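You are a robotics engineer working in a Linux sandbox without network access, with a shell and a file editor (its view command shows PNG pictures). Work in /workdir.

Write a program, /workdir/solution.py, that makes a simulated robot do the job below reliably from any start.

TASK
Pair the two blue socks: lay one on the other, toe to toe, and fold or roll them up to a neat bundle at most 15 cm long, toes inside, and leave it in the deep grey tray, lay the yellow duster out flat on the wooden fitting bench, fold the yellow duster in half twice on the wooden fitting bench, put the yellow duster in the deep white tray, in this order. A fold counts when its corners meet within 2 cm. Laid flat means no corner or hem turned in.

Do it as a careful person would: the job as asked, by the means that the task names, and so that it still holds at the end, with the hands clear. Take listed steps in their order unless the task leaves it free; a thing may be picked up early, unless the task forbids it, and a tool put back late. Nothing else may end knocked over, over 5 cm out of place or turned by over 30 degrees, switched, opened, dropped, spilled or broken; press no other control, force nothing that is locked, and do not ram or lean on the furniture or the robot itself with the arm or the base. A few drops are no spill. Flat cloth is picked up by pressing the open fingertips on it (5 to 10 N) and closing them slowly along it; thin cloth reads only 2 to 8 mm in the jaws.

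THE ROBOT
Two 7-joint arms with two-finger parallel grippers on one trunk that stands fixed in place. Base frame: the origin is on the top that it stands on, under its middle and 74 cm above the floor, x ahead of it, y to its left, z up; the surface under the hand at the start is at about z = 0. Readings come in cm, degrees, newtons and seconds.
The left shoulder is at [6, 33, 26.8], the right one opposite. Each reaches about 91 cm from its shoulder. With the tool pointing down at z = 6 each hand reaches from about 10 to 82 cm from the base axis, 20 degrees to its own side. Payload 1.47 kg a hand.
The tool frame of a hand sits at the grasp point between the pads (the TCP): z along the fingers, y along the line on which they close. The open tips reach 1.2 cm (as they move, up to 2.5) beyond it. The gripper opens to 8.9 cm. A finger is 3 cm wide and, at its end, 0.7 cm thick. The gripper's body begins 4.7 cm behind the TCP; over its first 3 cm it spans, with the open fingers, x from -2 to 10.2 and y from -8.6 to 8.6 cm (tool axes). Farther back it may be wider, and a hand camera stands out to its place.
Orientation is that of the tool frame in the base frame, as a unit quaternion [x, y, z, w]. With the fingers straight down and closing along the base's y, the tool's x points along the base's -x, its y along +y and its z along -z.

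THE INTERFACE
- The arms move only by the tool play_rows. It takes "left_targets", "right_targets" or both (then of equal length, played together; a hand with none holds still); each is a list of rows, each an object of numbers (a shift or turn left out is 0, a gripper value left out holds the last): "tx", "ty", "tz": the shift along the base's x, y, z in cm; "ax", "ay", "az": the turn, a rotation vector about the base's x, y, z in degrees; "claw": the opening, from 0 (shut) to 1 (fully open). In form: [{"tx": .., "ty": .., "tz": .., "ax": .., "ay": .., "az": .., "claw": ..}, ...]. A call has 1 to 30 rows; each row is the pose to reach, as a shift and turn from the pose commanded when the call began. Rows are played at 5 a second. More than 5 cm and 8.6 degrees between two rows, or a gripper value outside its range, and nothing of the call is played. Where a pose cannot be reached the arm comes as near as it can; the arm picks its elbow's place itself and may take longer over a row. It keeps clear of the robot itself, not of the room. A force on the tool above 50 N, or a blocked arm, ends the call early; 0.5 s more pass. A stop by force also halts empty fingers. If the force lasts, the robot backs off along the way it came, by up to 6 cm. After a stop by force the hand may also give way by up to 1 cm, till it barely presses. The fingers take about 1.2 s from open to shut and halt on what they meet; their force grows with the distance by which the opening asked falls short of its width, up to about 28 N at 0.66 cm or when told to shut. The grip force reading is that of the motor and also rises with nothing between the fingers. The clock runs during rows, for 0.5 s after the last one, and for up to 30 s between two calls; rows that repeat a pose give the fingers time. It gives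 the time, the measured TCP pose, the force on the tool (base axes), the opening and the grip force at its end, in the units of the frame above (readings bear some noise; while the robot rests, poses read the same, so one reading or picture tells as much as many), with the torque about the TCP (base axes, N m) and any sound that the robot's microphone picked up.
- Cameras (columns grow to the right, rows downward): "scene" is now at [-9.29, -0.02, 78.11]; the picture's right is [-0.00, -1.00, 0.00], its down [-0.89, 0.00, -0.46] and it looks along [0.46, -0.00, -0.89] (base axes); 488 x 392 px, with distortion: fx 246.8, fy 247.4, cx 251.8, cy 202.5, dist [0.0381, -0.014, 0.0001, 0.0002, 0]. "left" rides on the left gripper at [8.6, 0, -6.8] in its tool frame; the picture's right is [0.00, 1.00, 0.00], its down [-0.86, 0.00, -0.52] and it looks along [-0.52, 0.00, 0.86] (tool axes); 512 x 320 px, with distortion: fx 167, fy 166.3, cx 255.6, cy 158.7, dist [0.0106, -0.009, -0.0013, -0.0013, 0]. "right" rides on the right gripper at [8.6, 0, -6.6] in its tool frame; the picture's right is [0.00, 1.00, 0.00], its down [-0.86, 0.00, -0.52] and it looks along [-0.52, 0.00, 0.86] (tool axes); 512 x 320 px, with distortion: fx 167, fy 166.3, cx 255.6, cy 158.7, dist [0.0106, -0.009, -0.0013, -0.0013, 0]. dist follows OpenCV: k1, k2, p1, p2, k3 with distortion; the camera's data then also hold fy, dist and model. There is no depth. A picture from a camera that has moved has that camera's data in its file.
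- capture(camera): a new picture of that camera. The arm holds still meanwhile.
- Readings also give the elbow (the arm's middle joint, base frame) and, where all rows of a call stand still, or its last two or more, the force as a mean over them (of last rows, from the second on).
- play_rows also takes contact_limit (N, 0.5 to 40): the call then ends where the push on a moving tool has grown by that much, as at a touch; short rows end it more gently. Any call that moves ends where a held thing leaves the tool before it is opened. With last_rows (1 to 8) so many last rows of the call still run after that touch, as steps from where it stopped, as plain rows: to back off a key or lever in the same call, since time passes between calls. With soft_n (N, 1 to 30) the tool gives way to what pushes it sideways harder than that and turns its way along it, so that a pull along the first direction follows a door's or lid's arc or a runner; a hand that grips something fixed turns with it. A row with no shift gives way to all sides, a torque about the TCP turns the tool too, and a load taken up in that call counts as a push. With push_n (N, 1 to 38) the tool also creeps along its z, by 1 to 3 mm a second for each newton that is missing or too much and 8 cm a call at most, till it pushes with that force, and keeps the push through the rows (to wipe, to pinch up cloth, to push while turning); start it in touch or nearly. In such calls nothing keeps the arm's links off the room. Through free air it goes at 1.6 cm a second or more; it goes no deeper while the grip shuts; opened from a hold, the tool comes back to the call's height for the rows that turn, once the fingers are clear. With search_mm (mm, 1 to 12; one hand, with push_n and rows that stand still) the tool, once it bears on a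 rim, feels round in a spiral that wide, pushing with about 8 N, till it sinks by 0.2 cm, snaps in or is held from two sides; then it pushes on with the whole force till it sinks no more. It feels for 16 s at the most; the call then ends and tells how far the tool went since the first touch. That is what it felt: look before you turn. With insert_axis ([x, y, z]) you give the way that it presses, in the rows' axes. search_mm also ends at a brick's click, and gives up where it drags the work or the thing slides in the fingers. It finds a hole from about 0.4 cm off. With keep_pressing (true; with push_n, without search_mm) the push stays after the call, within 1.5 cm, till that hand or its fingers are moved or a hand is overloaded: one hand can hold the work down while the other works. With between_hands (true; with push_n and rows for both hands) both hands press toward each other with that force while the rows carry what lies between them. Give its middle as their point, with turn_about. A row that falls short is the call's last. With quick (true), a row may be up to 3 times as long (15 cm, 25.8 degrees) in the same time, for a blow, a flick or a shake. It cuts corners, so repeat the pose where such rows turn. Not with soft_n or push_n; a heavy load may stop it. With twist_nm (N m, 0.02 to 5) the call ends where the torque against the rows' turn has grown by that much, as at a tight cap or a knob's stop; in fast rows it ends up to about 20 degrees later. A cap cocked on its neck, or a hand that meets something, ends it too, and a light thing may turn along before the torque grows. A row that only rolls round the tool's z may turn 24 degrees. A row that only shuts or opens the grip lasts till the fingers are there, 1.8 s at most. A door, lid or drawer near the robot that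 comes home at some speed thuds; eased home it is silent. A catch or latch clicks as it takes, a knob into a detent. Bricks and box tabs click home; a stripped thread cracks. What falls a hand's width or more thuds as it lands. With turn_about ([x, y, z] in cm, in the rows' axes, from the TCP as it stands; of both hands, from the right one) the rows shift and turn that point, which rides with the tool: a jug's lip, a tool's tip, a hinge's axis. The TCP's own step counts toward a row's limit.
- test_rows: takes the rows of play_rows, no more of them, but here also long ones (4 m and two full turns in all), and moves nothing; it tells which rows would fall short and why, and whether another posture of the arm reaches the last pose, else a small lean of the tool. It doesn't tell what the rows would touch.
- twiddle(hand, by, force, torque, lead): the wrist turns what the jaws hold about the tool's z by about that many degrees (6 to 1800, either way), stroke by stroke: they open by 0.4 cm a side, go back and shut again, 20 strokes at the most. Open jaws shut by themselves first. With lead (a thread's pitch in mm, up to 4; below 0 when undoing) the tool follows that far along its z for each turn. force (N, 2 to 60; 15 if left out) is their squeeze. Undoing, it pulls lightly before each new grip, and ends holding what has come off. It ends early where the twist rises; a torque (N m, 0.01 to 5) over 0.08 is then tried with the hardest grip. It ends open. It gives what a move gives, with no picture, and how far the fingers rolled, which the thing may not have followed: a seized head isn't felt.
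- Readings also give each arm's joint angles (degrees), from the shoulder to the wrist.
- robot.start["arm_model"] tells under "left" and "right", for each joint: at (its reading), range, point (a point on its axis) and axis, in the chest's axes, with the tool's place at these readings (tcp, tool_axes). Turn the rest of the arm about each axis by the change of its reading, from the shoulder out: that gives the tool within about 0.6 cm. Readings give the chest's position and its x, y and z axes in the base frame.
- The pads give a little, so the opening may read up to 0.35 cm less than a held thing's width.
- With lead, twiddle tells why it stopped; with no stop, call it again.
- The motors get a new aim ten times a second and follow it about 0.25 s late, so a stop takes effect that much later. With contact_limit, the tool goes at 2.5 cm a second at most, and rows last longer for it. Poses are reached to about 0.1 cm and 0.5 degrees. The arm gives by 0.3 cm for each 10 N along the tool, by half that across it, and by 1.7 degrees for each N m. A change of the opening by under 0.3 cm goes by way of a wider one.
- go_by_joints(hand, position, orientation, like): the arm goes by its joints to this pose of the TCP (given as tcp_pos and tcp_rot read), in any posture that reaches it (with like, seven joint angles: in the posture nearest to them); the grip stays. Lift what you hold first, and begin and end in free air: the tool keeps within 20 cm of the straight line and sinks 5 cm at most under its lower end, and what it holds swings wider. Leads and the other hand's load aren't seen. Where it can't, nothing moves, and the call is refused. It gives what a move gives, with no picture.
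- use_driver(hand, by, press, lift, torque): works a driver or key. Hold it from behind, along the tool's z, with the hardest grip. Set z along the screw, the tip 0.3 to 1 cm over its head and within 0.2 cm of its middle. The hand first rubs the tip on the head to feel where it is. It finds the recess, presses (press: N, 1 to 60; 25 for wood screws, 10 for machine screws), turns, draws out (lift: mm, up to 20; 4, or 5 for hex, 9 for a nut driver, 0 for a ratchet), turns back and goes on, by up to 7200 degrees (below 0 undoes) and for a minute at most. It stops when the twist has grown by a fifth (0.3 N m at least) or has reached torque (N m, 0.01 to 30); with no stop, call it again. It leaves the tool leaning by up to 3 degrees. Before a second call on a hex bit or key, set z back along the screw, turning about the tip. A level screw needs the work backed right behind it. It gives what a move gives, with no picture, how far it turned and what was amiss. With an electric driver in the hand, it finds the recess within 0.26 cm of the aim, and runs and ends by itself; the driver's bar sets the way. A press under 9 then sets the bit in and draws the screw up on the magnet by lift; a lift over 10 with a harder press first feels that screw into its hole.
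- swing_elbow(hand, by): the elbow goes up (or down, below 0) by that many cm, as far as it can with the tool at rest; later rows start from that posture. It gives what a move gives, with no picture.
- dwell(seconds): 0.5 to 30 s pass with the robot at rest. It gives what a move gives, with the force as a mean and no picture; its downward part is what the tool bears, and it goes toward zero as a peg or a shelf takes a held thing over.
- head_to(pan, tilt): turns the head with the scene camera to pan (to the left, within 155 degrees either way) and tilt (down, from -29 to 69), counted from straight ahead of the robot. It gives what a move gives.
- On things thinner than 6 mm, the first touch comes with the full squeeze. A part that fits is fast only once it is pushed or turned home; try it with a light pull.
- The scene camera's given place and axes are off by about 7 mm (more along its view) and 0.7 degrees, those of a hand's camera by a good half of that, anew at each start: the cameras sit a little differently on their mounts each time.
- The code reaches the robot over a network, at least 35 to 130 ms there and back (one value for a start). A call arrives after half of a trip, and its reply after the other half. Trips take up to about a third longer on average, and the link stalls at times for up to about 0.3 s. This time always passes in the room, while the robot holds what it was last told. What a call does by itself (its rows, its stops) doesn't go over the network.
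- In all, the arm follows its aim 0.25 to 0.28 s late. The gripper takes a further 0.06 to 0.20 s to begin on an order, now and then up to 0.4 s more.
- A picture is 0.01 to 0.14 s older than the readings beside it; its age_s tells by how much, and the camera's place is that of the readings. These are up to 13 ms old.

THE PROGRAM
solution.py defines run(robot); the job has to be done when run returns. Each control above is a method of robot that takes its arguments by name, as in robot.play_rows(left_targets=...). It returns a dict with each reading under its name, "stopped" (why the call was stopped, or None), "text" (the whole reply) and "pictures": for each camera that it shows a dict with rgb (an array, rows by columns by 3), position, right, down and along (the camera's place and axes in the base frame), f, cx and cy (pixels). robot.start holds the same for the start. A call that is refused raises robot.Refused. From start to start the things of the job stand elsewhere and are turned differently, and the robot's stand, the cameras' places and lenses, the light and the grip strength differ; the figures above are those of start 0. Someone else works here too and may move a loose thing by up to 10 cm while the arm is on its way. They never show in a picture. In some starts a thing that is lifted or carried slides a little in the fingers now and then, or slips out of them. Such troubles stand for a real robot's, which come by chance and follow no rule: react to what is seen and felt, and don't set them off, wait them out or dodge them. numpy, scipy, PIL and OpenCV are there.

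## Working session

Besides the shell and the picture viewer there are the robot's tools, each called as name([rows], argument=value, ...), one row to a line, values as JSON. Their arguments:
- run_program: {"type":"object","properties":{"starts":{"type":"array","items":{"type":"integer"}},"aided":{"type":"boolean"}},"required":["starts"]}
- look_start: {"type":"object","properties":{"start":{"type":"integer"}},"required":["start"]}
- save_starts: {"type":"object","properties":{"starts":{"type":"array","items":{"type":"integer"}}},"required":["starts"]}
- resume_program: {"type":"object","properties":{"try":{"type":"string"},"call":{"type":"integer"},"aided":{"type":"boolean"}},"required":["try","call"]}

Start 0 reads:
time_s: 0.0
left_tcp_pos: [38.22, 45.22, 30.49]
left_tcp_rot: [0.0, 1.0, 0.0, 0.0]
left_ft_force: [-0.5, 0.2, 0.6]
left_wrist_torque: [0.0, 0.01, -0.02]
left_gripper_width: 8.89
left_gripper_force: 0.1
left_joint angles: [-46.6, -28.4, 20.6, 129.2, 9.8, 77.9, 149.6]
left_elbow: [0.56, 24.76, 54.83]
right_tcp_pos: [46.23, 1.78, 32.08]
right_tcp_rot: [0.0, 1.0, 0.0, 0.0]
right_ft_force: [0.8, 0.1, -0.4]
right_wrist_torque: [-0.01, -0.02, -0.02]
right_gripper_width: 8.89
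right_gripper_force: 0.0
right_joint angles: [33.2, 10.7, 8.6, 88.7, -1.6, 80.7, -138.0]
right_elbow: [14.32, -26.7, 54.4]
chest position: [0.0, 0.0, 26.8]
chest axes: [[1.0, 0.0, 0.0], [0.0, 1.0, 0.0], [0.0, 0.0, 1.0]]
head pan, tilt: [-0.2, 62.8]
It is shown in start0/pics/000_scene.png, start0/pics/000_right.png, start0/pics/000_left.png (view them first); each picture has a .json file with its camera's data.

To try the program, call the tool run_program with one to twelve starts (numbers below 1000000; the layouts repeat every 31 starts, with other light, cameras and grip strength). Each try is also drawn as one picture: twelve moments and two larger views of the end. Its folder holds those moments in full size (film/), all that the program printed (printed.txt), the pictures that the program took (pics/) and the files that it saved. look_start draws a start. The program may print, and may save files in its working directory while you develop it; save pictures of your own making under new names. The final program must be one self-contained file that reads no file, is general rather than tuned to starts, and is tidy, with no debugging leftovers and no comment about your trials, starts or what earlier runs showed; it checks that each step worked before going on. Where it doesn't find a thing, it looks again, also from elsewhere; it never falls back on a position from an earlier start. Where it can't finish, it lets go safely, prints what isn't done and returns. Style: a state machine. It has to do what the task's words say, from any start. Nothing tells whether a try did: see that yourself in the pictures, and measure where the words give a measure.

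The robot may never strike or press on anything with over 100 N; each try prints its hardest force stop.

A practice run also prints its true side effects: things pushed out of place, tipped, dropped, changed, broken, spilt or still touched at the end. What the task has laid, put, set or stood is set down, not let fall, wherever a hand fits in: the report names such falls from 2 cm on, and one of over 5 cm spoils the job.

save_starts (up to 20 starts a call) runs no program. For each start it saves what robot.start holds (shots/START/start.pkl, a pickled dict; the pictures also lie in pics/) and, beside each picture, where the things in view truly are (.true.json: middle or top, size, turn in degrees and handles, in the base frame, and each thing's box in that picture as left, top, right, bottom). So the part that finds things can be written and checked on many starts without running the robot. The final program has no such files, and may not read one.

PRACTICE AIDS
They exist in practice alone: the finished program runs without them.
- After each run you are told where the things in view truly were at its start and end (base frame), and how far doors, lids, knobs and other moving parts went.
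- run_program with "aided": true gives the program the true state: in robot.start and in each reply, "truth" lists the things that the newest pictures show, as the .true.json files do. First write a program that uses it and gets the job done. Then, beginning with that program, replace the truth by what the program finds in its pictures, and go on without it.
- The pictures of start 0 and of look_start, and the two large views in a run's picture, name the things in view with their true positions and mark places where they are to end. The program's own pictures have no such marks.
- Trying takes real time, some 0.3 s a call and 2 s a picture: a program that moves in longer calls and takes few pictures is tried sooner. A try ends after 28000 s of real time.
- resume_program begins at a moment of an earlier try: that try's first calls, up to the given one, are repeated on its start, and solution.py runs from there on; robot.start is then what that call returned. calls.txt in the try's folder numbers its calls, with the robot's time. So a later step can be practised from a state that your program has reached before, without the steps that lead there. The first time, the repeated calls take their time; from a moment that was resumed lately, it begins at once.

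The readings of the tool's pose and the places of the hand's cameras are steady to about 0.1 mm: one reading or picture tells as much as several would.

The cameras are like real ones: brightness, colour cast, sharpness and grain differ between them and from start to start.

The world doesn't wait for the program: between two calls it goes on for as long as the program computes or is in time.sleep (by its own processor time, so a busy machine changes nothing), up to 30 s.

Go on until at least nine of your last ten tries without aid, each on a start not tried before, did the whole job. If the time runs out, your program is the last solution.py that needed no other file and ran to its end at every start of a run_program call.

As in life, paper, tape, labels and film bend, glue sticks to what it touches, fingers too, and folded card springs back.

```bash
cd /workdir && ls -laR . | head -50 && cat start0/pics/*.json && nproc && free -g && python3 -c "import sys, cv2, numpy, scipy; print(sys.version, cv2.__version__, numpy.__version__, scipy.__version__)"; pip list 2>/dev/null
```

```text
.:
total 16
drwxr-xr-x  4 agent agent 4096 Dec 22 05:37 .
drwxr-xr-x 22 root  root  4096 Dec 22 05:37 ..
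drwxr-xr-x  2 agent agent 4096 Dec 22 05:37 pics
drwxr-xr-x  3 agent agent 4096 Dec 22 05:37 start0

./pics:
total 8
drwxr-xr-x 2 agent agent 4096 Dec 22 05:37 .
drwxr-xr-x 4 agent agent 4096 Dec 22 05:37 ..

./start0:
total 12
drwxr-xr-x 3 agent agent 4096 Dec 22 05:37 .
drwxr-xr-x 4 agent agent 4096 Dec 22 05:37 ..
drwxr-xr-x 2 agent agent 4096 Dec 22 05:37 pics

./start0/pics:
total 628
drwxr-xr-x 2 agent agent   4096 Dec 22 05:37 .
drwxr-xr-x 3 agent agent   4096 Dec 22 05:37 ..
-rw-r--r-- 1 agent agent    271 Jan  1  1970 000_left.json
-rw-r--r-- 1 agent agent 201332 Jan  1  1970 000_left.png
-rw-r--r-- 1 agent agent    272 Jan  1  1970 000_right.json
-rw-r--r-- 1 agent agent 186479 Jan  1  1970 000_right.png
-rw-r--r-- 1 agent agent    270 Jan  1  1970 000_scene.json
-rw-r--r-- 1 agent agent 227426 Jan  1  1970 000_scene.png
{"position": [29.58, 45.23, 37.32], "right": [-0.0006, 1.0, -0.0006], "down": [0.8554, 0.0007, 0.518], "along": [0.518, -0.0002, -0.8554], "f": 167.0, "cx": 255.6, "cy": 158.7, "fy": 166.3, "dist": [0.0106, -0.009, -0.0013, -0.0013, 0], "model": "radial", "age_s": 0.027}{"position": [37.67, 1.79, 38.66], "right": [-0.0004, 1.0, -0.0003], "down": [0.8552, 0.0005, 0.5184], "along": [0.5184, -0.0001, -0.8552], "f": 167.0, "cx": 255.6, "cy": 158.7, "fy": 166.3, "dist": [0.0106, -0.009, -0.0013, -0.0013, 0], "model": "radial", "age_s": 0.031}{"position": [-9.29, -0.02, 78.11], "right": [-0.0037, -1.0, 0.0], "down": [-0.8894, 0.0033, -0.4571], "along": [0.4571, -0.0017, -0.8894], "f": 246.8, "cx": 251.8, "cy": 202.5, "fy": 247.4, "dist": [0.0381, -0.014, 0.0001, 0.0002, 0], "model": "radial", "age_s": 0.022}2
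               total        used        free      shared  buff/cache   available
Mem:               3           0           3           0           0           3
Swap:              0           0           0
3.13.15 (main, Aug  5 2026, 12:25:43) [GCC 15.3.0] 4.12.0 2.3.5 1.16.1
```

View /workdir/start0/pics/000_scene.png

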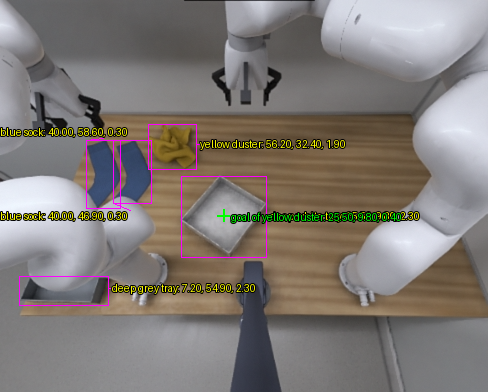

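View /workdir/start0/pics/000_right.png

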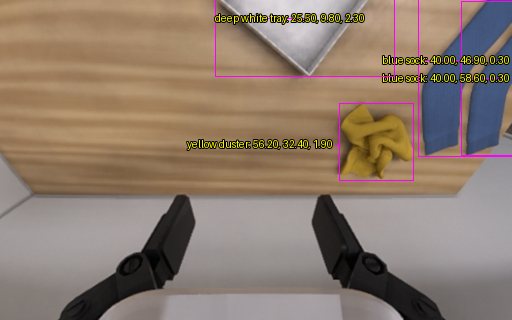

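View /workdir/start0/pics/000_left.png

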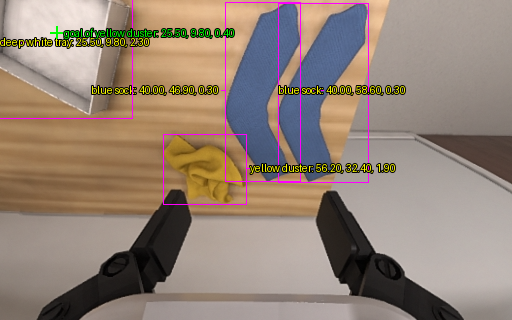

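save_starts(starts=[0,1,2,3,4,5,6,7,8,9,10,11,12,13,14,15,16,17,18,19])

```text
shots/0: start.pkl, pics/000_scene.true.json, pics/000_right.true.json, pics/000_left.true.json
shots/1: start.pkl, pics/000_scene.true.json, pics/000_right.true.json, pics/000_left.true.json
shots/2: start.pkl, pics/000_scene.true.json, pics/000_right.true.json, pics/000_left.true.json
shots/3: start.pkl, pics/000_scene.true.json, pics/000_right.true.json, pics/000_left.true.json
shots/4: start.pkl, pics/000_scene.true.json, pics/000_right.true.json, pics/000_left.true.json
shots/5: start.pkl, pics/000_scene.true.json, pics/000_right.true.json, pics/000_left.true.json
shots/6: start.pkl, pics/000_scene.true.json, pics/000_right.true.json, pics/000_left.true.json
shots/7: start.pkl, pics/000_scene.true.json, pics/000_right.true.json, pics/000_left.true.json
shots/8: start.pkl, pics/000_scene.true.json, pics/000_right.true.json, pics/000_left.true.json
shots/9: start.pkl, pics/000_scene.true.json, pics/000_right.true.json, pics/000_left.true.json
shots/10: start.pkl, pics/000_scene.true.json, pics/000_right.true.json, pics/000_left.true.json
shots/11: start.pkl, pics/000_scene.true.json, pics/000_right.true.json, pics/000_left.true.json
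shots/12: start.pkl, pics/000_scene.true.json, pics/000_right.true.json, pics/000_left.true.json
shots/13: start.pkl, pics/000_scene.true.json, pics/000_right.true.json, pics/000_left.true.json
shots/14: start.pkl, pics/000_scene.true.json, pics/000_right.true.json, pics/000_left.true.json
shots/15: start.pkl, pics/000_scene.true.json, pics/000_right.true.json, pics/000_left.true.json
shots/16: start.pkl, pics/000_scene.true.json, pics/000_right.true.json, pics/000_left.true.json
shots/17: start.pkl, pics/000_scene.true.json, pics/000_right.true.json, pics/000_left.true.json
shots/18: start.pkl, pics/000_scene.true.json, pics/000_right.true.json, pics/000_left.true.json
shots/19: start.pkl, pics/000_scene.true.json, pics/000_right.true.json, pics/000_left.true.json
```

look_start(start=1)

```text
time_s: 0.0
left_tcp_pos: [41.03, 49.23, 29.9]
left_tcp_rot: [0.0, 1.0, 0.0, 0.0]
left_ft_force: [0.2, -1.0, 0.6]
left_wrist_torque: [-0.03, 0.0, 0.01]
left_gripper_width: 8.87
left_gripper_force: 0.0
left_joint angles: [-69.6, -23.6, 37.5, 123.1, 14.5, 76.5, 141.9]
left_elbow: [5.89, 24.69, 55.37]
right_tcp_pos: [46.04, 4.65, 27.41]
right_tcp_rot: [0.0, 1.0, 0.0, 0.0]
right_ft_force: [-0.6, -0.1, -0.5]
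right_wrist_torque: [-0.03, 0.03, -0.01]
right_gripper_width: 8.87
right_gripper_force: 0.1
right_joint angles: [38.3, 14.3, 5.7, 91.5, -1.4, 74.3, -135.8]
right_elbow: [15.3, -25.0, 53.84]
chest position: [-0.01, -0.01, 26.8]
chest axes: [[1.0, 0.0, 0.0], [0.0, 1.0, 0.0], [0.0, 0.0, 1.0]]
head pan, tilt: [15.2, 65.5]
pictures: runs/002_start1/pics/000_scene.png, runs/002_start1/pics/000_right.png, runs/002_start1/pics/000_left.png
```

save_starts(starts=[20,21,22,23,24,25,26,27,28,29,30,31,32,62])

```text
shots/20: start.pkl, pics/000_scene.true.json, pics/000_right.true.json, pics/000_left.true.json
shots/21: start.pkl, pics/000_scene.true.json, pics/000_right.true.json, pics/000_left.true.json
shots/22: start.pkl, pics/000_scene.true.json, pics/000_right.true.json, pics/000_left.true.json
shots/23: start.pkl, pics/000_scene.true.json, pics/000_right.true.json, pics/000_left.true.json
shots/24: start.pkl, pics/000_scene.true.json, pics/000_right.true.json, pics/000_left.true.json
shots/25: start.pkl, pics/000_scene.true.json, pics/000_right.true.json, pics/000_left.true.json
shots/26: start.pkl, pics/000_scene.true.json, pics/000_right.true.json, pics/000_left.true.json
shots/27: start.pkl, pics/000_scene.true.json, pics/000_right.true.json, pics/000_left.true.json
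shots/28: start.pkl, pics/000_scene.true.json, pics/000_right.true.json, pics/000_left.true.json
shots/29: start.pkl, pics/000_scene.true.json, pics/000_right.true.json, pics/000_left.true.json
shots/30: start.pkl, pics/000_scene.true.json, pics/000_right.true.json, pics/000_left.true.json
shots/31: start.pkl, pics/000_scene.true.json, pics/000_right.true.json, pics/000_left.true.json
shots/32: start.pkl, pics/000_scene.true.json, pics/000_right.true.json, pics/000_left.true.json
shots/62: start.pkl, pics/000_scene.true.json, pics/000_right.true.json, pics/000_left.true.json
```

```bash
cd /workdir && ls -R shots/0 && cat shots/0/pics/000_scene.true.json && python3 -c "
import pickle
s=pickle.load(open('shots/0/start.pkl','rb'))
for k,v in s.items():
    if k=='pictures':
        for c,p in v.items(): print(c,{a:(b if a!='rgb' else b.shape) for a,b in p.items()})
    else: print(k,':',v)
"
```

```text
shots/0:
pics
start.pkl

shots/0/pics:
000_left.json
000_left.png
000_left.true.json
000_right.json
000_right.png
000_right.true.json
000_scene.json
000_scene.png
000_scene.true.json
{"time_s": 0.0, "things": [{"name": "blue sock", "centre": [40.0, 58.6, 0.3], "corners": [[22.2, 63.4, 0.6], [23.3, 57.7, 0.5], [59.4, 60.1, 0.3], [55.7, 66.7, 0.6]], "top_z": 1.0, "own_corners": [[21.9, 63.0, 0.6], [39.4, 50.2, 0.2], [59.4, 60.1, 0.3], [55.7, 66.7, 0.6]], "lies_open": 1.0, "neck": [37.2, 59.8, 0.2], "box": [86, 140, 120, 208]}, {"name": "blue sock", "centre": [40.0, 46.9, 0.3], "corners": [[22.3, 51.7, 0.6], [23.3, 46.0, 0.5], [59.4, 48.4, 0.3], [55.7, 55.0, 0.6]], "top_z": 1.0, "own_corners": [[21.9, 51.3, 0.6], [39.4, 38.5, 0.2], [59.4, 48.4, 0.3], [55.7, 55.0, 0.6]], "lies_open": 1.0, "neck": [37.2, 48.1, 0.2], "box": [113, 140, 151, 203]}, {"name": "yellow duster", "centre":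 [56.2, 32.4, 1.9], "corners": [[48.5, 34.9, 0.7], [49.6, 22.8, 1.3], [64.7, 26.0, 1.9], [60.3, 42.5, 1.5]], "top_z": 5.6, "own_corners": [[65.4, 38.7, 1.5], [64.7, 28.0, 0.3], [45.4, 26.5, 0.5], [60.3, 42.5, 1.5]], "lies_open": 0.3, "box": [148, 124, 196, 169]}, {"name": "wooden fitting bench", "top": [34.5, -0.5, 0.0], "size": [134.0, 78.0], "yaw": -90.0}, {"name": "deep white tray", "top": [25.5, 9.8, 0.4], "size": [20.2, 19.2], "yaw": -34.0}, {"name": "deep white tray", "centre": [25.5, 9.8, 2.3], "size": [21.0, 20.0, 4.6], "yaw": -34.0, "tilt": 0, "foot_top_z": [0.0, 4.6], "box": [181, 176, 266, 257]}, {"name": "deep grey tray", "centre": [7.2, 54.9, 2.3], "size": [20.0, 19.0, 4.6], "yaw": -92.0, "tilt": 0, "foot_top_z": [0.0, 4.6], "box": [19, 276, 108, 305]}]}stopped : None
text : time_s: 0.0
left_tcp_pos: [38.22, 45.22, 30.49]
left_tcp_rot: [0.0, 1.0, 0.0, 0.0]
left_ft_force: [-0.5, 0.2, 0.6]
left_wrist_torque: [0.0, 0.01, -0.02]
left_gripper_width: 8.89
left_gripper_force: 0.1
left_joint angles: [-46.6, -28.4, 20.6, 129.2, 9.8, 77.9, 149.6]
left_elbow: [0.56, 24.76, 54.83]
right_tcp_pos: [46.23, 1.78, 32.08]
right_tcp_rot: [0.0, 1.0, 0.0, 0.0]
right_ft_force: [0.8, 0.1, -0.4]
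right_wrist_torque: [-0.01, -0.02, -0.02]
right_gripper_width: 8.89
right_gripper_force: 0.0
right_joint angles: [33.2, 10.7, 8.6, 88.7, -1.6, 80.7, -138.0]
right_elbow: [14.32, -26.7, 54.4]
chest position: [0.0, 0.0, 26.8]
chest axes: [[1.0, 0.0, 0.0], [0.0, 1.0, 0.0], [0.0, 0.0, 1.0]]
head pan, tilt: [-0.2, 62.8]
time_s : 0.0
left_tcp_pos : [38.22, 45.22, 30.49]
left_tcp_rot : [0.0, 1.0, 0.0, 0.0]
left_ft_force : [-0.5, 0.2, 0.6]
left_wrist_torque : [0.0, 0.01, -0.02]
left_gripper_width : 8.89
left_gripper_force : 0.1
left_joint angles : [-46.6, -28.4, 20.6, 129.2, 9.8, 77.9, 149.6]
left_elbow : [0.56, 24.76, 54.83]
right_tcp_pos : [46.23, 1.78, 32.08]
right_tcp_rot : [0.0, 1.0, 0.0, 0.0]
right_ft_force : [0.8, 0.1, -0.4]
right_wrist_torque : [-0.01, -0.02, -0.02]
right_gripper_width : 8.89
right_gripper_force : 0.0
right_joint angles : [33.2, 10.7, 8.6, 88.7, -1.6, 80.7, -138.0]
right_elbow : [14.32, -26.7, 54.4]
chest position : [0.0, 0.0, 26.8]
chest axes : [[1.0, 0.0, 0.0], [0.0, 1.0, 0.0], [0.0, 0.0, 1.0]]
head pan, tilt : [-0.2, 62.8]
scene {'position': array([-9.290e+00, -2.000e-02,  7.811e+01]), 'right': array([-0.0037, -1.    ,  0.    ]), 'down': array([-0.8894,  0.0033, -0.4571]), 'along': array([ 0.4571, -0.0017, -0.8894]), 'f': 246.8, 'cx': 251.8, 'cy': 202.5, 'fy': 247.4, 'dist': array([ 0.0381, -0.014 ,  0.0001,  0.0002,  0.    ]), 'model': 'radial', 'age_s': 0.022, 'rgb': (392, 488, 3)}
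right {'position': array([37.67,  1.79, 38.66]), 'right': array([-4.e-04,  1.e+00, -3.e-04]), 'down': array([8.552e-01, 5.000e-04, 5.184e-01]), 'along': array([ 5.184e-01, -1.000e-04, -8.552e-01]), 'f': 167.0, 'cx': 255.6, 'cy': 158.7, 'fy': 166.3, 'dist': array([ 0.0106, -0.009 , -0.0013, -0.0013,  0.    ]), 'model': 'radial', 'age_s': 0.031, 'rgb': (320, 512, 3)}
left {'position': array([29.58, 45.23, 37.32]), 'right': array([-6.e-04,  1.e+00, -6.e-04]), 'down': array([8.554e-01, 7.000e-04, 5.180e-01]), 'along': array([ 5.180e-01, -2.000e-04, -8.554e-01]), 'f': 167.0, 'cx': 255.6, 'cy': 158.7, 'fy': 166.3, 'dist': array([ 0.0106, -0.009 , -0.0013, -0.0013,  0.    ]), 'model': 'radial', 'age_s': 0.027, 'rgb': (320, 512, 3)}
arm_model : {'left': {'at': [-46.61, -28.38, 20.57, 129.15, 9.84, 77.86, 149.57], 'range': [[-175.0, 175.0], [-116.0, 118.0], [-175.0, 175.0], [-3.0, 181.0], [-175.0, 175.0], [-95.0, 178.0], [-175.0, 175.0]], 'point': [[6.0, 33.0, 0.0], [6.0, 33.0, 0.0], [-3.57, 22.88, 25.78], [0.74, 24.76, 28.12], [31.67, 41.39, 28.38], [31.67, 41.39, 28.38], [38.22, 45.23, 18.67]], 'axis': [[0.0, 0.0, -1.0], [-0.7267, 0.687, 0.0], [0.3265, 0.3454, -0.8798], [-0.468, 0.8678, 0.167], [-0.843, -0.4951, 0.2105], [-0.5065, 0.8623, -0.0001], [0.0001, 0.0002, 1.0]], 'slides': [False, False, False, False, False, False, False], 'tcp': [38.22, 45.23, 3.69], 'tool_axes': [[-1.0, -0.0001, 0.0001], [-0.0001, 1.0, -0.0002], [-0.0001, -0.0002, -1.0]]}, 'right': {'at': [33.2, 10.69, 8.64, 88.68, -1.62, 80.75, -138.04], 'range': [[-175.0, 175.0], [-116.0, 118.0], [-175.0, 175.0], [-3.0, 181.0], [-175.0, 175.0], [-95.0, 178.0], [-175.0, 175.0]], 'point': [[6.0, -33.0, 0.0], [6.0, -33.0, 0.0], [10.55, -30.02, 28.8], [14.38, -26.57, 27.83], [40.59, -3.3, 29.98], [40.59, -3.3, 29.98],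 [46.25, 1.78, 20.28]], 'axis': [[0.0, 0.0, 1.0], [-0.5476, 0.8368, 0.0], [0.1552, 0.1016, 0.9827], [-0.6649, 0.7464, 0.0279], [0.734, 0.6599, -0.1607], [-0.6686, 0.7436, 0.0], [0.0001, 0.0001, -1.0]], 'slides': [False, False, False, False, False, False, False], 'tcp': [46.25, 1.78, 5.3], 'tool_axes': [[-1.0, 0.0, -0.0001], [0.0, 1.0, 0.0001], [0.0001, 0.0001, -1.0]]}}
```

```bash
cd /workdir && mkdir -p dev view && cat > dev/lay.py <<'E'
import json,pickle,glob,numpy as np,cv2
ims=[]
for s in list(range(33))+[62]:
    st=pickle.load(open(f'shots/{s}/start.pkl','rb'))
    th={}
    for c in ['scene','left','right']:
        t=json.load(open(f'shots/{s}/pics/000_{c}.true.json'))['things']
        for x in t:
            th[(x['name'],str(x.get('centre',x.get('top'))))]=x
    print('---',s,'L',st['left_tcp_pos'],'R',st['right_tcp_pos'],st['head pan, tilt'])
    for k,x in th.items():
        if 'sock' in k[0]: print('   sock',x['centre'],x['corners'],x['top_z'],x['lies_open'])
        elif 'duster' in k[0]: print('   dust',x['centre'],x['own_corners'],x['top_z'],x['lies_open'])
        elif 'tray' in k[0] and 'centre' in x: print('  ',k[0],x['centre'],x['size'],x['yaw'])
        elif 'tray' not in k[0]: print('  ',k[0],x.get('top',x.get('centre')),x['size'],x['yaw'])
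    im=st['pictures']['scene']['rgb'].copy()
    cv2.putText(im,str(s),(5,25),0,0.9,(255,0,0),2)
    ims.append(im)
while len(ims)%12: ims.append(np.zeros_like(ims[0]))
for k in range(len(ims)//12):
    g=np.vstack([np.hstack(ims[k*12+r*4:k*12+r*4+4]) for r in range(3)])
    cv2.imwrite(f'view/starts{k}.png',g[:,:,::-1])
E
python3 dev/lay.py
```

```text
--- 0 L [38.22, 45.22, 30.49] R [46.23, 1.78, 32.08] [-0.2, 62.8]
   sock [40.0, 58.6, 0.3] [[22.2, 63.4, 0.6], [23.3, 57.7, 0.5], [59.4, 60.1, 0.3], [55.7, 66.7, 0.6]] 1.0 1.0
   sock [40.0, 46.9, 0.3] [[22.3, 51.7, 0.6], [23.3, 46.0, 0.5], [59.4, 48.4, 0.3], [55.7, 55.0, 0.6]] 1.0 1.0
   dust [56.2, 32.4, 1.9] [[65.4, 38.7, 1.5], [64.7, 28.0, 0.3], [45.4, 26.5, 0.5], [60.3, 42.5, 1.5]] 5.6 0.3
   wooden fitting bench [34.5, -0.5, 0.0] [134.0, 78.0] -90.0
   deep white tray [25.5, 9.8, 2.3] [21.0, 20.0, 4.6] -34.0
   deep grey tray [7.2, 54.9, 2.3] [20.0, 19.0, 4.6] -92.0
--- 1 L [41.03, 49.23, 29.9] R [46.04, 4.65, 27.41] [15.2, 65.5]
   sock [40.0, 78.6, 0.3] [[22.2, 83.4, 0.6], [23.3, 77.7, 0.5], [59.4, 80.1, 0.3], [55.7, 86.7, 0.6]] 1.0 1.0
   sock [40.0, 66.9, 0.3] [[22.3, 71.7, 0.6], [23.3, 66.0, 0.5], [59.4, 68.4, 0.3], [55.7, 75.0, 0.6]] 1.0 1.0
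   dust [56.2, 52.4, 1.9] [[65.4, 58.7, 1.5], [64.7, 48.0, 0.3], [45.4, 46.5, 0.5], [60.3, 62.5, 1.5]] 5.6 0.3
   wooden fitting bench [34.5, 19.5, 0.0] [134.0, 78.0] -90.0
   deep white tray [30.2, 33.6, 2.3] [21.0, 20.0, 4.6] 82.0
--- 2 L [35.9, 53.9, 34.48] R [45.88, 6.06, 25.95] [19.6, 67.5]
   sock [34.9, 83.7, 0.3] [[17.2, 88.4, 0.6], [18.3, 82.7, 0.5], [54.4, 85.1, 0.3], [50.6, 91.7, 0.6]] 1.0 1.0
   sock [35.0, 72.0, 0.3] [[17.2, 76.7, 0.6], [18.3, 71.0, 0.5], [54.4, 73.4, 0.3], [50.6, 80.0, 0.6]] 1.0 1.0
   dust [51.2, 57.5, 1.9] [[60.4, 63.7, 1.5], [59.6, 53.0, 0.3], [40.4, 51.5, 0.5], [55.3, 67.5, 1.5]] 5.6 0.3
   wooden fitting bench [29.5, 24.5, 0.0] [134.0, 78.0] -90.0
   deep white tray [6.8, 52.7, 2.3] [21.0, 20.0, 4.6] 172.0
--- 3 L [41.41, 45.37, 34.49] R [52.74, -8.25, 21.48] [-21.7, 68.8]
   sock [62.7, 34.4, 0.3] [[53.5, 50.3, 0.6], [50.2, 45.5, 0.5], [77.5, 21.7, 0.3], [79.4, 29.0, 0.6]] 1.0 1.0
   sock [54.4, 26.1, 0.3] [[45.2, 42.0, 0.6], [41.9, 37.2, 0.5], [69.2, 13.4, 0.3], [71.2, 20.7, 0.6]] 1.0 1.0
   dust [55.6, 4.4, 1.9] [[66.6, 2.3, 1.5], [58.5, -4.7, 0.3], [43.8, 7.8, 0.5], [65.6, 8.6, 1.5]] 5.6 0.3
   wooden fitting bench [17.0, -3.5, 0.0] [134.0, 78.0] -135.0
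   deep grey tray [37.1, 52.4, 2.3] [20.0, 19.0, 4.6] -143.0
--- 4 L [38.85, 50.67, 30.73] R [38.69, 5.96, 31.24] [-1.8, 63.2]
   sock [40.0, 58.6, 0.3] [[22.2, 63.4, 0.6], [23.3, 57.7, 0.5], [59.4, 60.1, 0.3], [55.7, 66.7, 0.6]] 1.0 1.0
   sock [40.0, 46.9, 0.3] [[22.3, 51.7, 0.6], [23.3, 46.0, 0.5], [59.4, 48.4, 0.3], [55.7, 55.0, 0.6]] 1.0 1.0
   dust [56.2, 32.4, 1.9] [[65.4, 38.7, 1.5], [64.7, 28.0, 0.3], [45.4, 26.5, 0.5], [60.3, 42.5, 1.5]] 5.6 0.3
   wooden fitting bench [34.5, -0.5, 0.0] [134.0, 78.0] -90.0
   deep white tray [21.3, 16.4, 2.3] [21.0, 20.0, 4.6] 8.0
   deep grey tray [7.8, 52.7, 2.3] [20.0, 19.0, 4.6] -171.0
--- 5 L [43.89, 49.96, 32.05] R [32.04, 1.12, 34.12] [-14.9, 68.0]
   sock [73.3, 45.0, 0.3] [[64.1, 60.9, 0.6], [60.8, 56.1, 0.5], [88.1, 32.3, 0.3], [90.0, 39.6, 0.6]] 1.0 1.0
   sock [65.0, 36.7, 0.3] [[55.8, 52.7, 0.6], [52.5, 47.8, 0.5], [79.8, 24.0, 0.3], [81.8, 31.3, 0.6]] 1.0 1.0
   dust [66.2, 15.0, 1.9] [[77.2, 12.9, 1.5], [69.1, 5.9, 0.3], [54.4, 18.4, 0.5], [76.2, 19.2, 1.5]] 5.6 0.3
   wooden fitting bench [27.6, 7.1, 0.0] [134.0, 78.0] -135.0
   deep grey tray [45.9, 58.1, 2.3] [20.0, 19.0, 4.6] -135.0
   deep white tray [36.6, 14.0, 2.3] [21.0, 20.0, 4.6] -48.0
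--- 6 L [37.63, 51.86, 30.58] R [45.46, 8.64, 28.57] [21.6, 66.4]
   sock [34.9, 83.7, 0.3] [[17.2, 88.4, 0.6], [18.3, 82.7, 0.5], [54.4, 85.1, 0.3], [50.6, 91.7, 0.6]] 1.0 1.0
   sock [35.0, 72.0, 0.3] [[17.2, 76.7, 0.6], [18.3, 71.0, 0.5], [54.4, 73.4, 0.3], [50.6, 80.0, 0.6]] 1.0 1.0
   dust [51.2, 57.5, 1.9] [[60.4, 63.7, 1.5], [59.6, 53.0, 0.3], [40.4, 51.5, 0.5], [55.3, 67.5, 1.5]] 5.6 0.3
   wooden fitting bench [29.5, 24.5, 0.0] [134.0, 78.0] -90.0
   deep white tray [13.0, 51.1, 2.3] [21.0, 20.0, 4.6] -92.0
--- 7 L [32.9, 41.28, 25.97] R [38.97, 3.83, 33.77] [0.3, 62.3]
   sock [40.0, 58.6, 0.3] [[22.2, 63.4, 0.6], [23.3, 57.7, 0.5], [59.4, 60.1, 0.3], [55.7, 66.7, 0.6]] 1.0 1.0
   sock [40.0, 46.9, 0.3] [[22.3, 51.7, 0.6], [23.3, 46.0, 0.5], [59.4, 48.4, 0.3], [55.7, 55.0, 0.6]] 1.0 1.0
   dust [56.2, 32.4, 1.9] [[65.4, 38.7, 1.5], [64.7, 28.0, 0.3], [45.4, 26.5, 0.5], [60.3, 42.5, 1.5]] 5.6 0.3
   wooden fitting bench [34.5, -0.5, 0.0] [134.0, 78.0] -90.0
   deep grey tray [11.6, 51.8, 2.3] [20.0, 19.0, 4.6] -89.0
   deep white tray [16.5, 13.0, 2.3] [21.0, 20.0, 4.6] 88.0
--- 8 L [44.06, 46.53, 25.17] R [38.78, 5.33, 31.25] [0.8, 62.9]
   sock [40.0, 58.7, 0.3] [[22.2, 63.4, 0.6], [23.3, 57.7, 0.5], [59.4, 60.1, 0.3], [55.6, 66.7, 0.6]] 1.0 1.0
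   sock [40.0, 47.0, 0.3] [[22.2, 51.7, 0.6], [23.3, 46.0, 0.5], [59.4, 48.4, 0.3], [55.6, 55.0, 0.6]] 1.0 1.0
   dust [56.2, 32.5, 1.9] [[65.4, 38.7, 1.5], [64.6, 28.0, 0.3], [45.4, 26.5, 0.5], [60.3, 42.5, 1.5]] 5.6 0.3
   wooden fitting bench [34.5, -0.5, 0.0] [134.0, 78.0] -90.0
   deep white tray [23.6, 15.4, 2.3] [21.0, 20.0, 4.6] -98.0
   deep grey tray [9.8, 53.5, 2.3] [20.0, 19.0, 4.6] -98.0
--- 9 L [41.61, 45.59, 28.75] R [38.99, 3.64, 29.31] [-0.2, 63.8]
   sock [40.0, 58.7, 0.3] [[22.2, 63.4, 0.6], [23.3, 57.7, 0.5], [59.4, 60.1, 0.3], [55.6, 66.7, 0.6]] 1.0 1.0
   sock [40.0, 47.0, 0.3] [[22.2, 51.7, 0.6], [23.3, 46.0, 0.5], [59.4, 48.4, 0.3], [55.6, 55.0, 0.6]] 1.0 1.0
   dust [56.2, 32.5, 1.9] [[65.4, 38.7, 1.5], [64.6, 28.0, 0.3], [45.4, 26.5, 0.5], [60.3, 42.5, 1.5]] 5.6 0.3
   wooden fitting bench [34.5, -0.5, 0.0] [134.0, 78.0] -90.0
   deep white tray [24.0, 18.1, 2.3] [21.0, 20.0, 4.6] -77.0
   deep grey tray [8.5, 52.5, 2.3] [20.0, 19.0, 4.6] -78.0
--- 10 L [42.03, 48.4, 23.82] R [53.31, 3.15, 27.26] [-16.6, 67.9]
   sock [69.7, 41.5, 0.3] [[60.6, 57.4, 0.6], [57.3, 52.6, 0.5], [84.6, 28.7, 0.3], [86.5, 36.0, 0.6]] 1.0 1.0
   sock [61.5, 33.2, 0.3] [[52.3, 49.1, 0.6], [49.0, 44.3, 0.5], [76.3, 20.5, 0.3], [78.2, 27.8, 0.6]] 1.0 1.0
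   dust [62.7, 11.5, 1.9] [[73.6, 9.4, 1.5], [65.5, 2.4, 0.3], [50.8, 14.9, 0.5], [72.7, 15.6, 1.5]] 5.6 0.3
   wooden fitting bench [24.0, 3.5, 0.0] [134.0, 78.0] -135.0
   deep grey tray [46.0, 62.3, 2.3] [20.0, 19.0, 4.6] 143.0
   deep white tray [27.6, 41.4, 2.3] [21.0, 20.0, 4.6] -131.0
--- 11 L [40.92, 49.32, 25.09] R [45.6, 7.87, 28.02] [1.0, 63.1]
   sock [40.0, 58.7, 0.3] [[22.2, 63.4, 0.6], [23.3, 57.7, 0.5], [59.4, 60.1, 0.3], [55.6, 66.7, 0.6]] 1.0 1.0
   sock [40.0, 47.0, 0.3] [[22.2, 51.7, 0.6], [23.3, 46.0, 0.5], [59.4, 48.4, 0.3], [55.6, 55.0, 0.6]] 1.0 1.0
   dust [56.2, 32.5, 1.9] [[65.4, 38.7, 1.5], [64.6, 28.0, 0.3], [45.4, 26.5, 0.5], [60.3, 42.5, 1.5]] 5.6 0.3
   wooden fitting bench [34.5, -0.5, 0.0] [134.0, 78.0] -90.0
   deep white tray [22.3, 17.4, 2.3] [21.0, 20.0, 4.6] -98.0
   deep grey tray [8.3, 51.4, 2.3] [20.0, 19.0, 4.6] -90.0
--- 12 L [39.41, 47.77, 32.0] R [45.91, 5.9, 26.79] [-18.0, 68.5]
   sock [69.7, 41.5, 0.3] [[60.6, 57.4, 0.6], [57.3, 52.6, 0.5], [84.6, 28.7, 0.3], [86.5, 36.0, 0.6]] 1.0 1.0
   sock [61.5, 33.2, 0.3] [[52.3, 49.1, 0.6], [49.0, 44.3, 0.5], [76.3, 20.5, 0.3], [78.2, 27.8, 0.6]] 1.0 1.0
   dust [62.7, 11.5, 1.9] [[73.6, 9.4, 1.5], [65.5, 2.4, 0.3], [50.8, 14.9, 0.5], [72.7, 15.6, 1.5]] 5.6 0.3
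   wooden fitting bench [24.0, 3.5, 0.0] [134.0, 78.0] -135.0
   deep grey tray [43.6, 59.8, 2.3] [20.0, 19.0, 4.6] -129.0
   deep white tray [26.4, 38.4, 2.3] [21.0, 20.0, 4.6] -147.0
--- 13 L [38.7, 48.15, 29.89] R [54.94, -33.01, 29.87] [19.9, 66.0]
   sock [35.0, 83.6, 0.3] [[17.2, 88.4, 0.6], [18.3, 82.7, 0.5], [54.4, 85.1, 0.3], [50.7, 91.7, 0.6]] 1.0 1.0
   sock [35.0, 71.9, 0.3] [[17.3, 76.7, 0.6], [18.3, 71.0, 0.5], [54.4, 73.4, 0.3], [50.7, 80.0, 0.6]] 1.0 1.0
   dust [51.2, 57.4, 1.9] [[60.4, 63.7, 1.5], [59.7, 53.0, 0.3], [40.4, 51.5, 0.5], [55.3, 67.5, 1.5]] 5.6 0.3
   wooden fitting bench [29.5, 24.5, 0.0] [134.0, 78.0] -90.0
   deep white tray [6.0, 50.8, 2.3] [21.0, 20.0, 4.6] -98.0
--- 14 L [39.82, 46.1, 33.8] R [46.27, 1.01, 33.28] [12.9, 64.7]
   sock [40.0, 78.6, 0.3] [[22.2, 83.4, 0.6], [23.3, 77.7, 0.5], [59.4, 80.1, 0.3], [55.7, 86.7, 0.6]] 1.0 1.0
   sock [40.0, 66.9, 0.3] [[22.3, 71.7, 0.6], [23.3, 66.0, 0.5], [59.4, 68.4, 0.3], [55.7, 75.0, 0.6]] 1.0 1.0
   dust [56.2, 52.4, 1.9] [[65.4, 58.7, 1.5], [64.7, 48.0, 0.3], [45.4, 46.5, 0.5], [60.3, 62.5, 1.5]] 5.6 0.3
   wooden fitting bench [34.5, 19.5, 0.0] [134.0, 78.0] -90.0
   deep white tray [26.2, 43.5, 2.3] [21.0, 20.0, 4.6] -78.0
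--- 15 L [42.47, 47.96, 24.55] R [46.11, 4.04, 24.75] [-1.8, 62.9]
   sock [40.0, 58.6, 0.3] [[22.2, 63.4, 0.6], [23.3, 57.7, 0.5], [59.4, 60.1, 0.3], [55.7, 66.7, 0.6]] 1.0 1.0
   sock [40.0, 46.9, 0.3] [[22.3, 51.7, 0.6], [23.3, 46.0, 0.5], [59.4, 48.4, 0.3], [55.7, 55.0, 0.6]] 1.0 1.0
   dust [56.2, 32.4, 1.9] [[65.4, 38.7, 1.5], [64.7, 28.0, 0.3], [45.4, 26.5, 0.5], [60.3, 42.5, 1.5]] 5.6 0.3
   wooden fitting bench [34.5, -0.5, 0.0] [134.0, 78.0] -90.0
   deep white tray [28.8, 19.9, 2.3] [21.0, 20.0, 4.6] -138.0
   deep grey tray [8.9, 53.7, 2.3] [20.0, 19.0, 4.6] -94.0
--- 16 L [38.41, 51.3, 33.88] R [38.7, 5.89, 27.91] [20.3, 67.8]
   sock [34.9, 83.7, 0.3] [[17.2, 88.4, 0.6], [18.3, 82.7, 0.5], [54.4, 85.1, 0.3], [50.6, 91.7, 0.6]] 1.0 1.0
   sock [35.0, 72.0, 0.3] [[17.2, 76.7, 0.6], [18.3, 71.0, 0.5], [54.4, 73.4, 0.3], [50.6, 80.0, 0.6]] 1.0 1.0
   dust [51.2, 57.5, 1.9] [[60.4, 63.7, 1.5], [59.6, 53.0, 0.3], [40.4, 51.5, 0.5], [55.3, 67.5, 1.5]] 5.6 0.3
   wooden fitting bench [29.5, 24.5, 0.0] [134.0, 78.0] -90.0
--- 17 L [32.34, 48.4, 28.09] R [46.18, 2.48, 32.59] [21.1, 68.3]
   sock [35.0, 83.6, 0.3] [[17.2, 88.4, 0.6], [18.3, 82.7, 0.5], [54.4, 85.1, 0.3], [50.7, 91.7, 0.6]] 1.0 1.0
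   sock [35.0, 71.9, 0.3] [[17.3, 76.7, 0.6], [18.3, 71.0, 0.5], [54.4, 73.4, 0.3], [50.7, 80.0, 0.6]] 1.0 1.0
   dust [51.2, 57.4, 1.9] [[60.4, 63.7, 1.5], [59.7, 53.0, 0.3], [40.4, 51.5, 0.5], [55.3, 67.5, 1.5]] 5.6 0.3
   wooden fitting bench [29.5, 24.5, 0.0] [134.0, 78.0] -90.0
   deep white tray [5.3, 54.8, 2.3] [21.0, 20.0, 4.6] -91.0
--- 18 L [42.91, 50.97, 31.37] R [46.18, 2.81, 27.41] [-1.1, 63.4]
   sock [40.0, 58.6, 0.3] [[22.2, 63.4, 0.6], [23.3, 57.7, 0.5], [59.4, 60.1, 0.3], [55.7, 66.7, 0.6]] 1.0 1.0
   sock [40.0, 46.9, 0.3] [[22.3, 51.7, 0.6], [23.3, 46.0, 0.5], [59.4, 48.4, 0.3], [55.7, 55.0, 0.6]] 1.0 1.0
   dust [56.2, 32.4, 1.9] [[65.4, 38.7, 1.5], [64.7, 28.0, 0.3], [45.4, 26.5, 0.5], [60.3, 42.5, 1.5]] 5.6 0.3
   wooden fitting bench [34.5, -0.5, 0.0] [134.0, 78.0] -90.0
   deep white tray [29.5, 19.6, 2.3] [21.0, 20.0, 4.6] -48.0
--- 19 L [37.9, 52.36, 29.06] R [38.74, 5.81, 31.73] [-0.8, 63.7]
   sock [40.0, 58.7, 0.3] [[22.2, 63.4, 0.6], [23.3, 57.7, 0.5], [59.4, 60.1, 0.3], [55.6, 66.7, 0.6]] 1.0 1.0
   sock [40.0, 47.0, 0.3] [[22.2, 51.7, 0.6], [23.3, 46.0, 0.5], [59.4, 48.4, 0.3], [55.6, 55.0, 0.6]] 1.0 1.0
   dust [56.2, 32.5, 1.9] [[65.4, 38.7, 1.5], [64.6, 28.0, 0.3], [45.4, 26.5, 0.5], [60.3, 42.5, 1.5]] 5.6 0.3
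   wooden fitting bench [34.5, -0.5, 0.0] [134.0, 78.0] -90.0
   deep white tray [30.3, 21.4, 2.3] [21.0, 20.0, 4.6] -123.0
   deep grey tray [6.7, 53.6, 2.3] [20.0, 19.0, 4.6] -86.0
--- 20 L [36.32, 52.79, 31.4] R [45.84, 6.36, 23.95] [-1.5, 64.0]
   sock [40.0, 58.7, 0.3] [[22.2, 63.4, 0.6], [23.3, 57.7, 0.5], [59.4, 60.1, 0.3], [55.6, 66.7, 0.6]] 1.0 1.0
   sock [40.0, 47.0, 0.3] [[22.2, 51.7, 0.6], [23.3, 46.0, 0.5], [59.4, 48.4, 0.3], [55.6, 55.0, 0.6]] 1.0 1.0
   dust [56.2, 32.5, 1.9] [[65.4, 38.7, 1.5], [64.6, 28.0, 0.3], [45.4, 26.5, 0.5], [60.3, 42.5, 1.5]] 5.6 0.3
   wooden fitting bench [34.5, -0.5, 0.0] [134.0, 78.0] -90.0
   deep white tray [18.0, 14.5, 2.3] [21.0, 20.0, 4.6] 97.0
   deep grey tray [7.3, 52.1, 2.3] [20.0, 19.0, 4.6] -81.0
--- 21 L [45.73, 44.21, 24.53] R [58.72, -6.94, 21.59] [-25.6, 68.8]
   sock [62.7, 34.4, 0.3] [[53.5, 50.3, 0.6], [50.2, 45.5, 0.5], [77.5, 21.7, 0.3], [79.4, 29.0, 0.6]] 1.0 1.0
   sock [54.4, 26.1, 0.3] [[45.2, 42.0, 0.6], [41.9, 37.2, 0.5], [69.2, 13.4, 0.3], [71.2, 20.7, 0.6]] 1.0 1.0
   dust [55.6, 4.4, 1.9] [[66.6, 2.3, 1.5], [58.5, -4.7, 0.3], [43.8, 7.8, 0.5], [65.6, 8.6, 1.5]] 5.6 0.3
   wooden fitting bench [17.0, -3.5, 0.0] [134.0, 78.0] -135.0
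   deep grey tray [34.6, 50.3, 2.3] [20.0, 19.0, 4.6] -147.0
--- 22 L [34.87, 36.04, 33.47] R [46.31, 0.61, 23.78] [22.4, 68.3]
   sock [34.9, 83.7, 0.3] [[17.2, 88.4, 0.6], [18.3, 82.7, 0.5], [54.4, 85.1, 0.3], [50.6, 91.7, 0.6]] 1.0 1.0
   sock [35.0, 72.0, 0.3] [[17.2, 76.7, 0.6], [18.3, 71.0, 0.5], [54.4, 73.4, 0.3], [50.6, 80.0, 0.6]] 1.0 1.0
   dust [51.2, 57.5, 1.9] [[60.4, 63.7, 1.5], [59.6, 53.0, 0.3], [40.4, 51.5, 0.5], [55.3, 67.5, 1.5]] 5.6 0.3
   wooden fitting bench [29.5, 24.5, 0.0] [134.0, 78.0] -90.0
--- 23 L [37.09, 39.49, 33.64] R [45.48, 8.52, 28.39] [21.1, 65.8]
   sock [35.0, 83.6, 0.3] [[17.2, 88.4, 0.6], [18.3, 82.7, 0.5], [54.4, 85.1, 0.3], [50.7, 91.7, 0.6]] 1.0 1.0
   sock [35.0, 71.9, 0.3] [[17.3, 76.7, 0.6], [18.3, 71.0, 0.5], [54.4, 73.4, 0.3], [50.7, 80.0, 0.6]] 1.0 1.0
   dust [51.2, 57.4, 1.9] [[60.4, 63.7, 1.5], [59.7, 53.0, 0.3], [40.4, 51.5, 0.5], [55.3, 67.5, 1.5]] 5.6 0.3
   wooden fitting bench [29.5, 24.5, 0.0] [134.0, 78.0] -90.0
   deep white tray [16.1, 52.6, 2.3] [21.0, 20.0, 4.6] -88.0
--- 24 L [44.27, 40.54, 27.09] R [46.08, 4.3, 34.19] [-17.0, 68.1]
   sock [69.7, 41.5, 0.3] [[60.6, 57.4, 0.6], [57.3, 52.6, 0.5], [84.6, 28.7, 0.3], [86.5, 36.0, 0.6]] 1.0 1.0
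   sock [61.5, 33.2, 0.3] [[52.3, 49.1, 0.6], [49.0, 44.3, 0.5], [76.3, 20.5, 0.3], [78.2, 27.8, 0.6]] 1.0 1.0
   dust [62.7, 11.5, 1.9] [[73.6, 9.4, 1.5], [65.5, 2.4, 0.3], [50.8, 14.9, 0.5], [72.7, 15.6, 1.5]] 5.6 0.3
   wooden fitting bench [24.0, 3.5, 0.0] [134.0, 78.0] -135.0
   deep grey tray [41.9, 58.9, 2.3] [20.0, 19.0, 4.6] -132.0
   deep white tray [25.4, 22.0, 2.3] [21.0, 20.0, 4.6] -20.0
--- 25 L [38.65, 51.11, 30.91] R [46.28, 0.42, 23.5] [-16.6, 68.8]
   sock [69.7, 41.5, 0.3] [[60.6, 57.4, 0.6], [57.3, 52.6, 0.5], [84.6, 28.7, 0.3], [86.5, 36.0, 0.6]] 1.0 1.0
   sock [61.5, 33.2, 0.3] [[52.3, 49.1, 0.6], [49.0, 44.3, 0.5], [76.3, 20.5, 0.3], [78.2, 27.8, 0.6]] 1.0 1.0
   dust [62.7, 11.5, 1.9] [[73.6, 9.4, 1.5], [65.5, 2.4, 0.3], [50.8, 14.9, 0.5], [72.7, 15.6, 1.5]] 5.6 0.3
   wooden fitting bench [24.0, 3.5, 0.0] [134.0, 78.0] -135.0
   deep grey tray [45.3, 58.1, 2.3] [20.0, 19.0, 4.6] -133.0
   deep white tray [28.8, 41.0, 2.3] [21.0, 20.0, 4.6] -128.0
--- 26 L [40.11, 49.97, 26.66] R [46.24, 2.35, 28.06] [-1.7, 63.5]
   sock [40.0, 58.7, 0.3] [[22.2, 63.4, 0.6], [23.3, 57.7, 0.5], [59.4, 60.1, 0.3], [55.6, 66.7, 0.6]] 1.0 1.0
   sock [40.0, 47.0, 0.3] [[22.2, 51.7, 0.6], [23.3, 46.0, 0.5], [59.4, 48.4, 0.3], [55.6, 55.0, 0.6]] 1.0 1.0
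   dust [56.2, 32.5, 1.9] [[65.4, 38.7, 1.5], [64.6, 28.0, 0.3], [45.4, 26.5, 0.5], [60.3, 42.5, 1.5]] 5.6 0.3
   wooden fitting bench [34.5, -0.5, 0.0] [134.0, 78.0] -90.0
   deep white tray [24.3, 13.0, 2.3] [21.0, 20.0, 4.6] 130.0
   deep grey tray [9.2, 50.0, 2.3] [20.0, 19.0, 4.6] 179.0
--- 27 L [39.04, 44.72, 33.78] R [53.4, 0.35, 23.82] [-13.4, 68.8]
   sock [73.3, 45.0, 0.3] [[64.1, 60.9, 0.6], [60.8, 56.1, 0.5], [88.1, 32.3, 0.3], [90.0, 39.6, 0.6]] 1.0 1.0
   sock [65.0, 36.7, 0.3] [[55.9, 52.6, 0.6], [52.5, 47.8, 0.5], [79.8, 24.0, 0.3], [81.8, 31.3, 0.6]] 1.0 1.0
   dust [66.2, 15.0, 1.9] [[77.2, 12.9, 1.5], [69.1, 5.9, 0.3], [54.4, 18.4, 0.5], [76.2, 19.2, 1.5]] 5.6 0.3
   wooden fitting bench [27.6, 7.1, 0.0] [134.0, 78.0] -135.0
   deep white tray [30.2, 46.1, 2.3] [21.0, 20.0, 4.6] 131.0
   deep grey tray [47.9, 62.0, 2.3] [20.0, 19.0, 4.6] -128.0
--- 28 L [40.44, 39.86, 27.98] R [53.37, -1.93, 24.64] [-17.7, 68.8]
   sock [69.7, 41.5, 0.3] [[60.6, 57.4, 0.6], [57.3, 52.6, 0.5], [84.5, 28.8, 0.3], [86.5, 36.1, 0.6]] 1.0 1.0
   sock [61.5, 33.2, 0.3] [[52.3, 49.1, 0.6], [49.0, 44.3, 0.5], [76.3, 20.5, 0.3], [78.2, 27.8, 0.6]] 1.0 1.0
   dust [62.7, 11.5, 1.9] [[73.6, 9.4, 1.5], [65.5, 2.4, 0.3], [50.8, 14.9, 0.5], [72.7, 15.6, 1.5]] 5.6 0.3
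   wooden fitting bench [24.0, 3.5, 0.0] [134.0, 78.0] -135.0
   deep white tray [29.7, 36.4, 2.3] [21.0, 20.0, 4.6] 58.0
   deep grey tray [42.8, 59.3, 2.3] [20.0, 19.0, 4.6] -125.0
--- 29 L [35.95, 54.94, 34.49] R [38.83, 4.91, 31.93] [21.2, 68.1]
   sock [34.9, 83.7, 0.3] [[17.2, 88.4, 0.6], [18.3, 82.7, 0.5], [54.4, 85.1, 0.3], [50.6, 91.7, 0.6]] 1.0 1.0
   sock [35.0, 72.0, 0.3] [[17.2, 76.7, 0.6], [18.3, 71.0, 0.5], [54.4, 73.4, 0.3], [50.6, 80.0, 0.6]] 1.0 1.0
   dust [51.2, 57.5, 1.9] [[60.4, 63.7, 1.5], [59.6, 53.0, 0.3], [40.4, 51.5, 0.5], [55.3, 67.5, 1.5]] 5.6 0.3
   wooden fitting bench [29.5, 24.5, 0.0] [134.0, 78.0] -90.0
--- 30 L [39.85, 50.16, 30.75] R [38.67, 6.22, 30.91] [10.7, 67.1]
   sock [35.0, 73.7, 0.3] [[17.2, 78.4, 0.6], [18.3, 72.7, 0.5], [54.4, 75.1, 0.3], [50.6, 81.7, 0.6]] 1.0 1.0
   sock [35.0, 62.0, 0.3] [[17.2, 66.7, 0.6], [18.3, 61.0, 0.5], [54.4, 63.4, 0.3], [50.6, 70.0, 0.6]] 1.0 1.0
   dust [51.2, 47.5, 1.9] [[60.4, 53.7, 1.5], [59.6, 43.0, 0.3], [40.4, 41.5, 0.5], [55.3, 57.5, 1.5]] 5.6 0.3
   wooden fitting bench [29.5, 14.5, 0.0] [134.0, 78.0] -90.0
   deep white tray [29.1, 25.0, 2.3] [21.0, 20.0, 4.6] -172.0
--- 31 L [35.71, 46.15, 32.17] R [38.82, 5.13, 30.71] [-1.4, 63.8]
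   sock [40.0, 58.7, 0.3] [[22.2, 63.4, 0.6], [23.3, 57.7, 0.5], [59.4, 60.1, 0.3], [55.6, 66.7, 0.6]] 1.0 1.0
   sock [40.0, 47.0, 0.3] [[22.2, 51.7, 0.6], [23.3, 46.0, 0.5], [59.4, 48.4, 0.3], [55.6, 55.0, 0.6]] 1.0 1.0
   dust [56.2, 32.5, 1.9] [[65.4, 38.7, 1.5], [64.6, 28.0, 0.3], [45.4, 26.5, 0.5], [60.3, 42.5, 1.5]] 5.6 0.3
   wooden fitting bench [34.5, -0.5, 0.0] [134.0, 78.0] -90.0
   deep white tray [25.4, 9.8, 2.3] [21.0, 20.0, 4.6] -34.0
   deep grey tray [7.2, 54.9, 2.3] [20.0, 19.0, 4.6] -92.0
--- 32 L [35.07, 53.63, 34.49] R [38.75, 5.7, 32.04] [14.6, 65.3]
   sock [40.0, 78.7, 0.3] [[22.2, 83.4, 0.6], [23.3, 77.7, 0.5], [59.4, 80.1, 0.3], [55.6, 86.7, 0.6]] 1.0 1.0
   sock [40.0, 67.0, 0.3] [[22.2, 71.7, 0.6], [23.3, 66.0, 0.5], [59.4, 68.4, 0.3], [55.6, 75.0, 0.6]] 1.0 1.0
   dust [56.2, 52.5, 1.9] [[65.4, 58.7, 1.5], [64.6, 48.0, 0.3], [45.4, 46.5, 0.5], [60.3, 62.5, 1.5]] 5.6 0.3
   wooden fitting bench [34.5, 19.5, 0.0] [134.0, 78.0] -90.0
   deep white tray [30.2, 33.6, 2.3] [21.0, 20.0, 4.6] 82.0
   deep grey tray [11.0, 69.5, 2.3] [20.0, 19.0, 4.6] -88.0
--- 62 L [36.15, 55.05, 34.49] R [45.59, 7.87, 27.48] [-1.5, 63.9]
   sock [40.0, 58.7, 0.3] [[22.2, 63.4, 0.6], [23.3, 57.7, 0.5], [59.4, 60.1, 0.3], [55.6, 66.7, 0.6]] 1.0 1.0
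   sock [40.0, 47.0, 0.3] [[22.2, 51.7, 0.6], [23.3, 46.0, 0.5], [59.4, 48.4, 0.3], [55.6, 55.0, 0.6]] 1.0 1.0
   dust [56.2, 32.5, 1.9] [[65.4, 38.7, 1.5], [64.6, 28.0, 0.3], [45.4, 26.5, 0.5], [60.3, 42.5, 1.5]] 5.6 0.3
   wooden fitting bench [34.5, -0.5, 0.0] [134.0, 78.0] -90.0
   deep white tray [25.4, 9.8, 2.3] [21.0, 20.0, 4.6] -34.0
   deep grey tray [7.2, 54.9, 2.3] [20.0, 19.0, 4.6] -92.0
```

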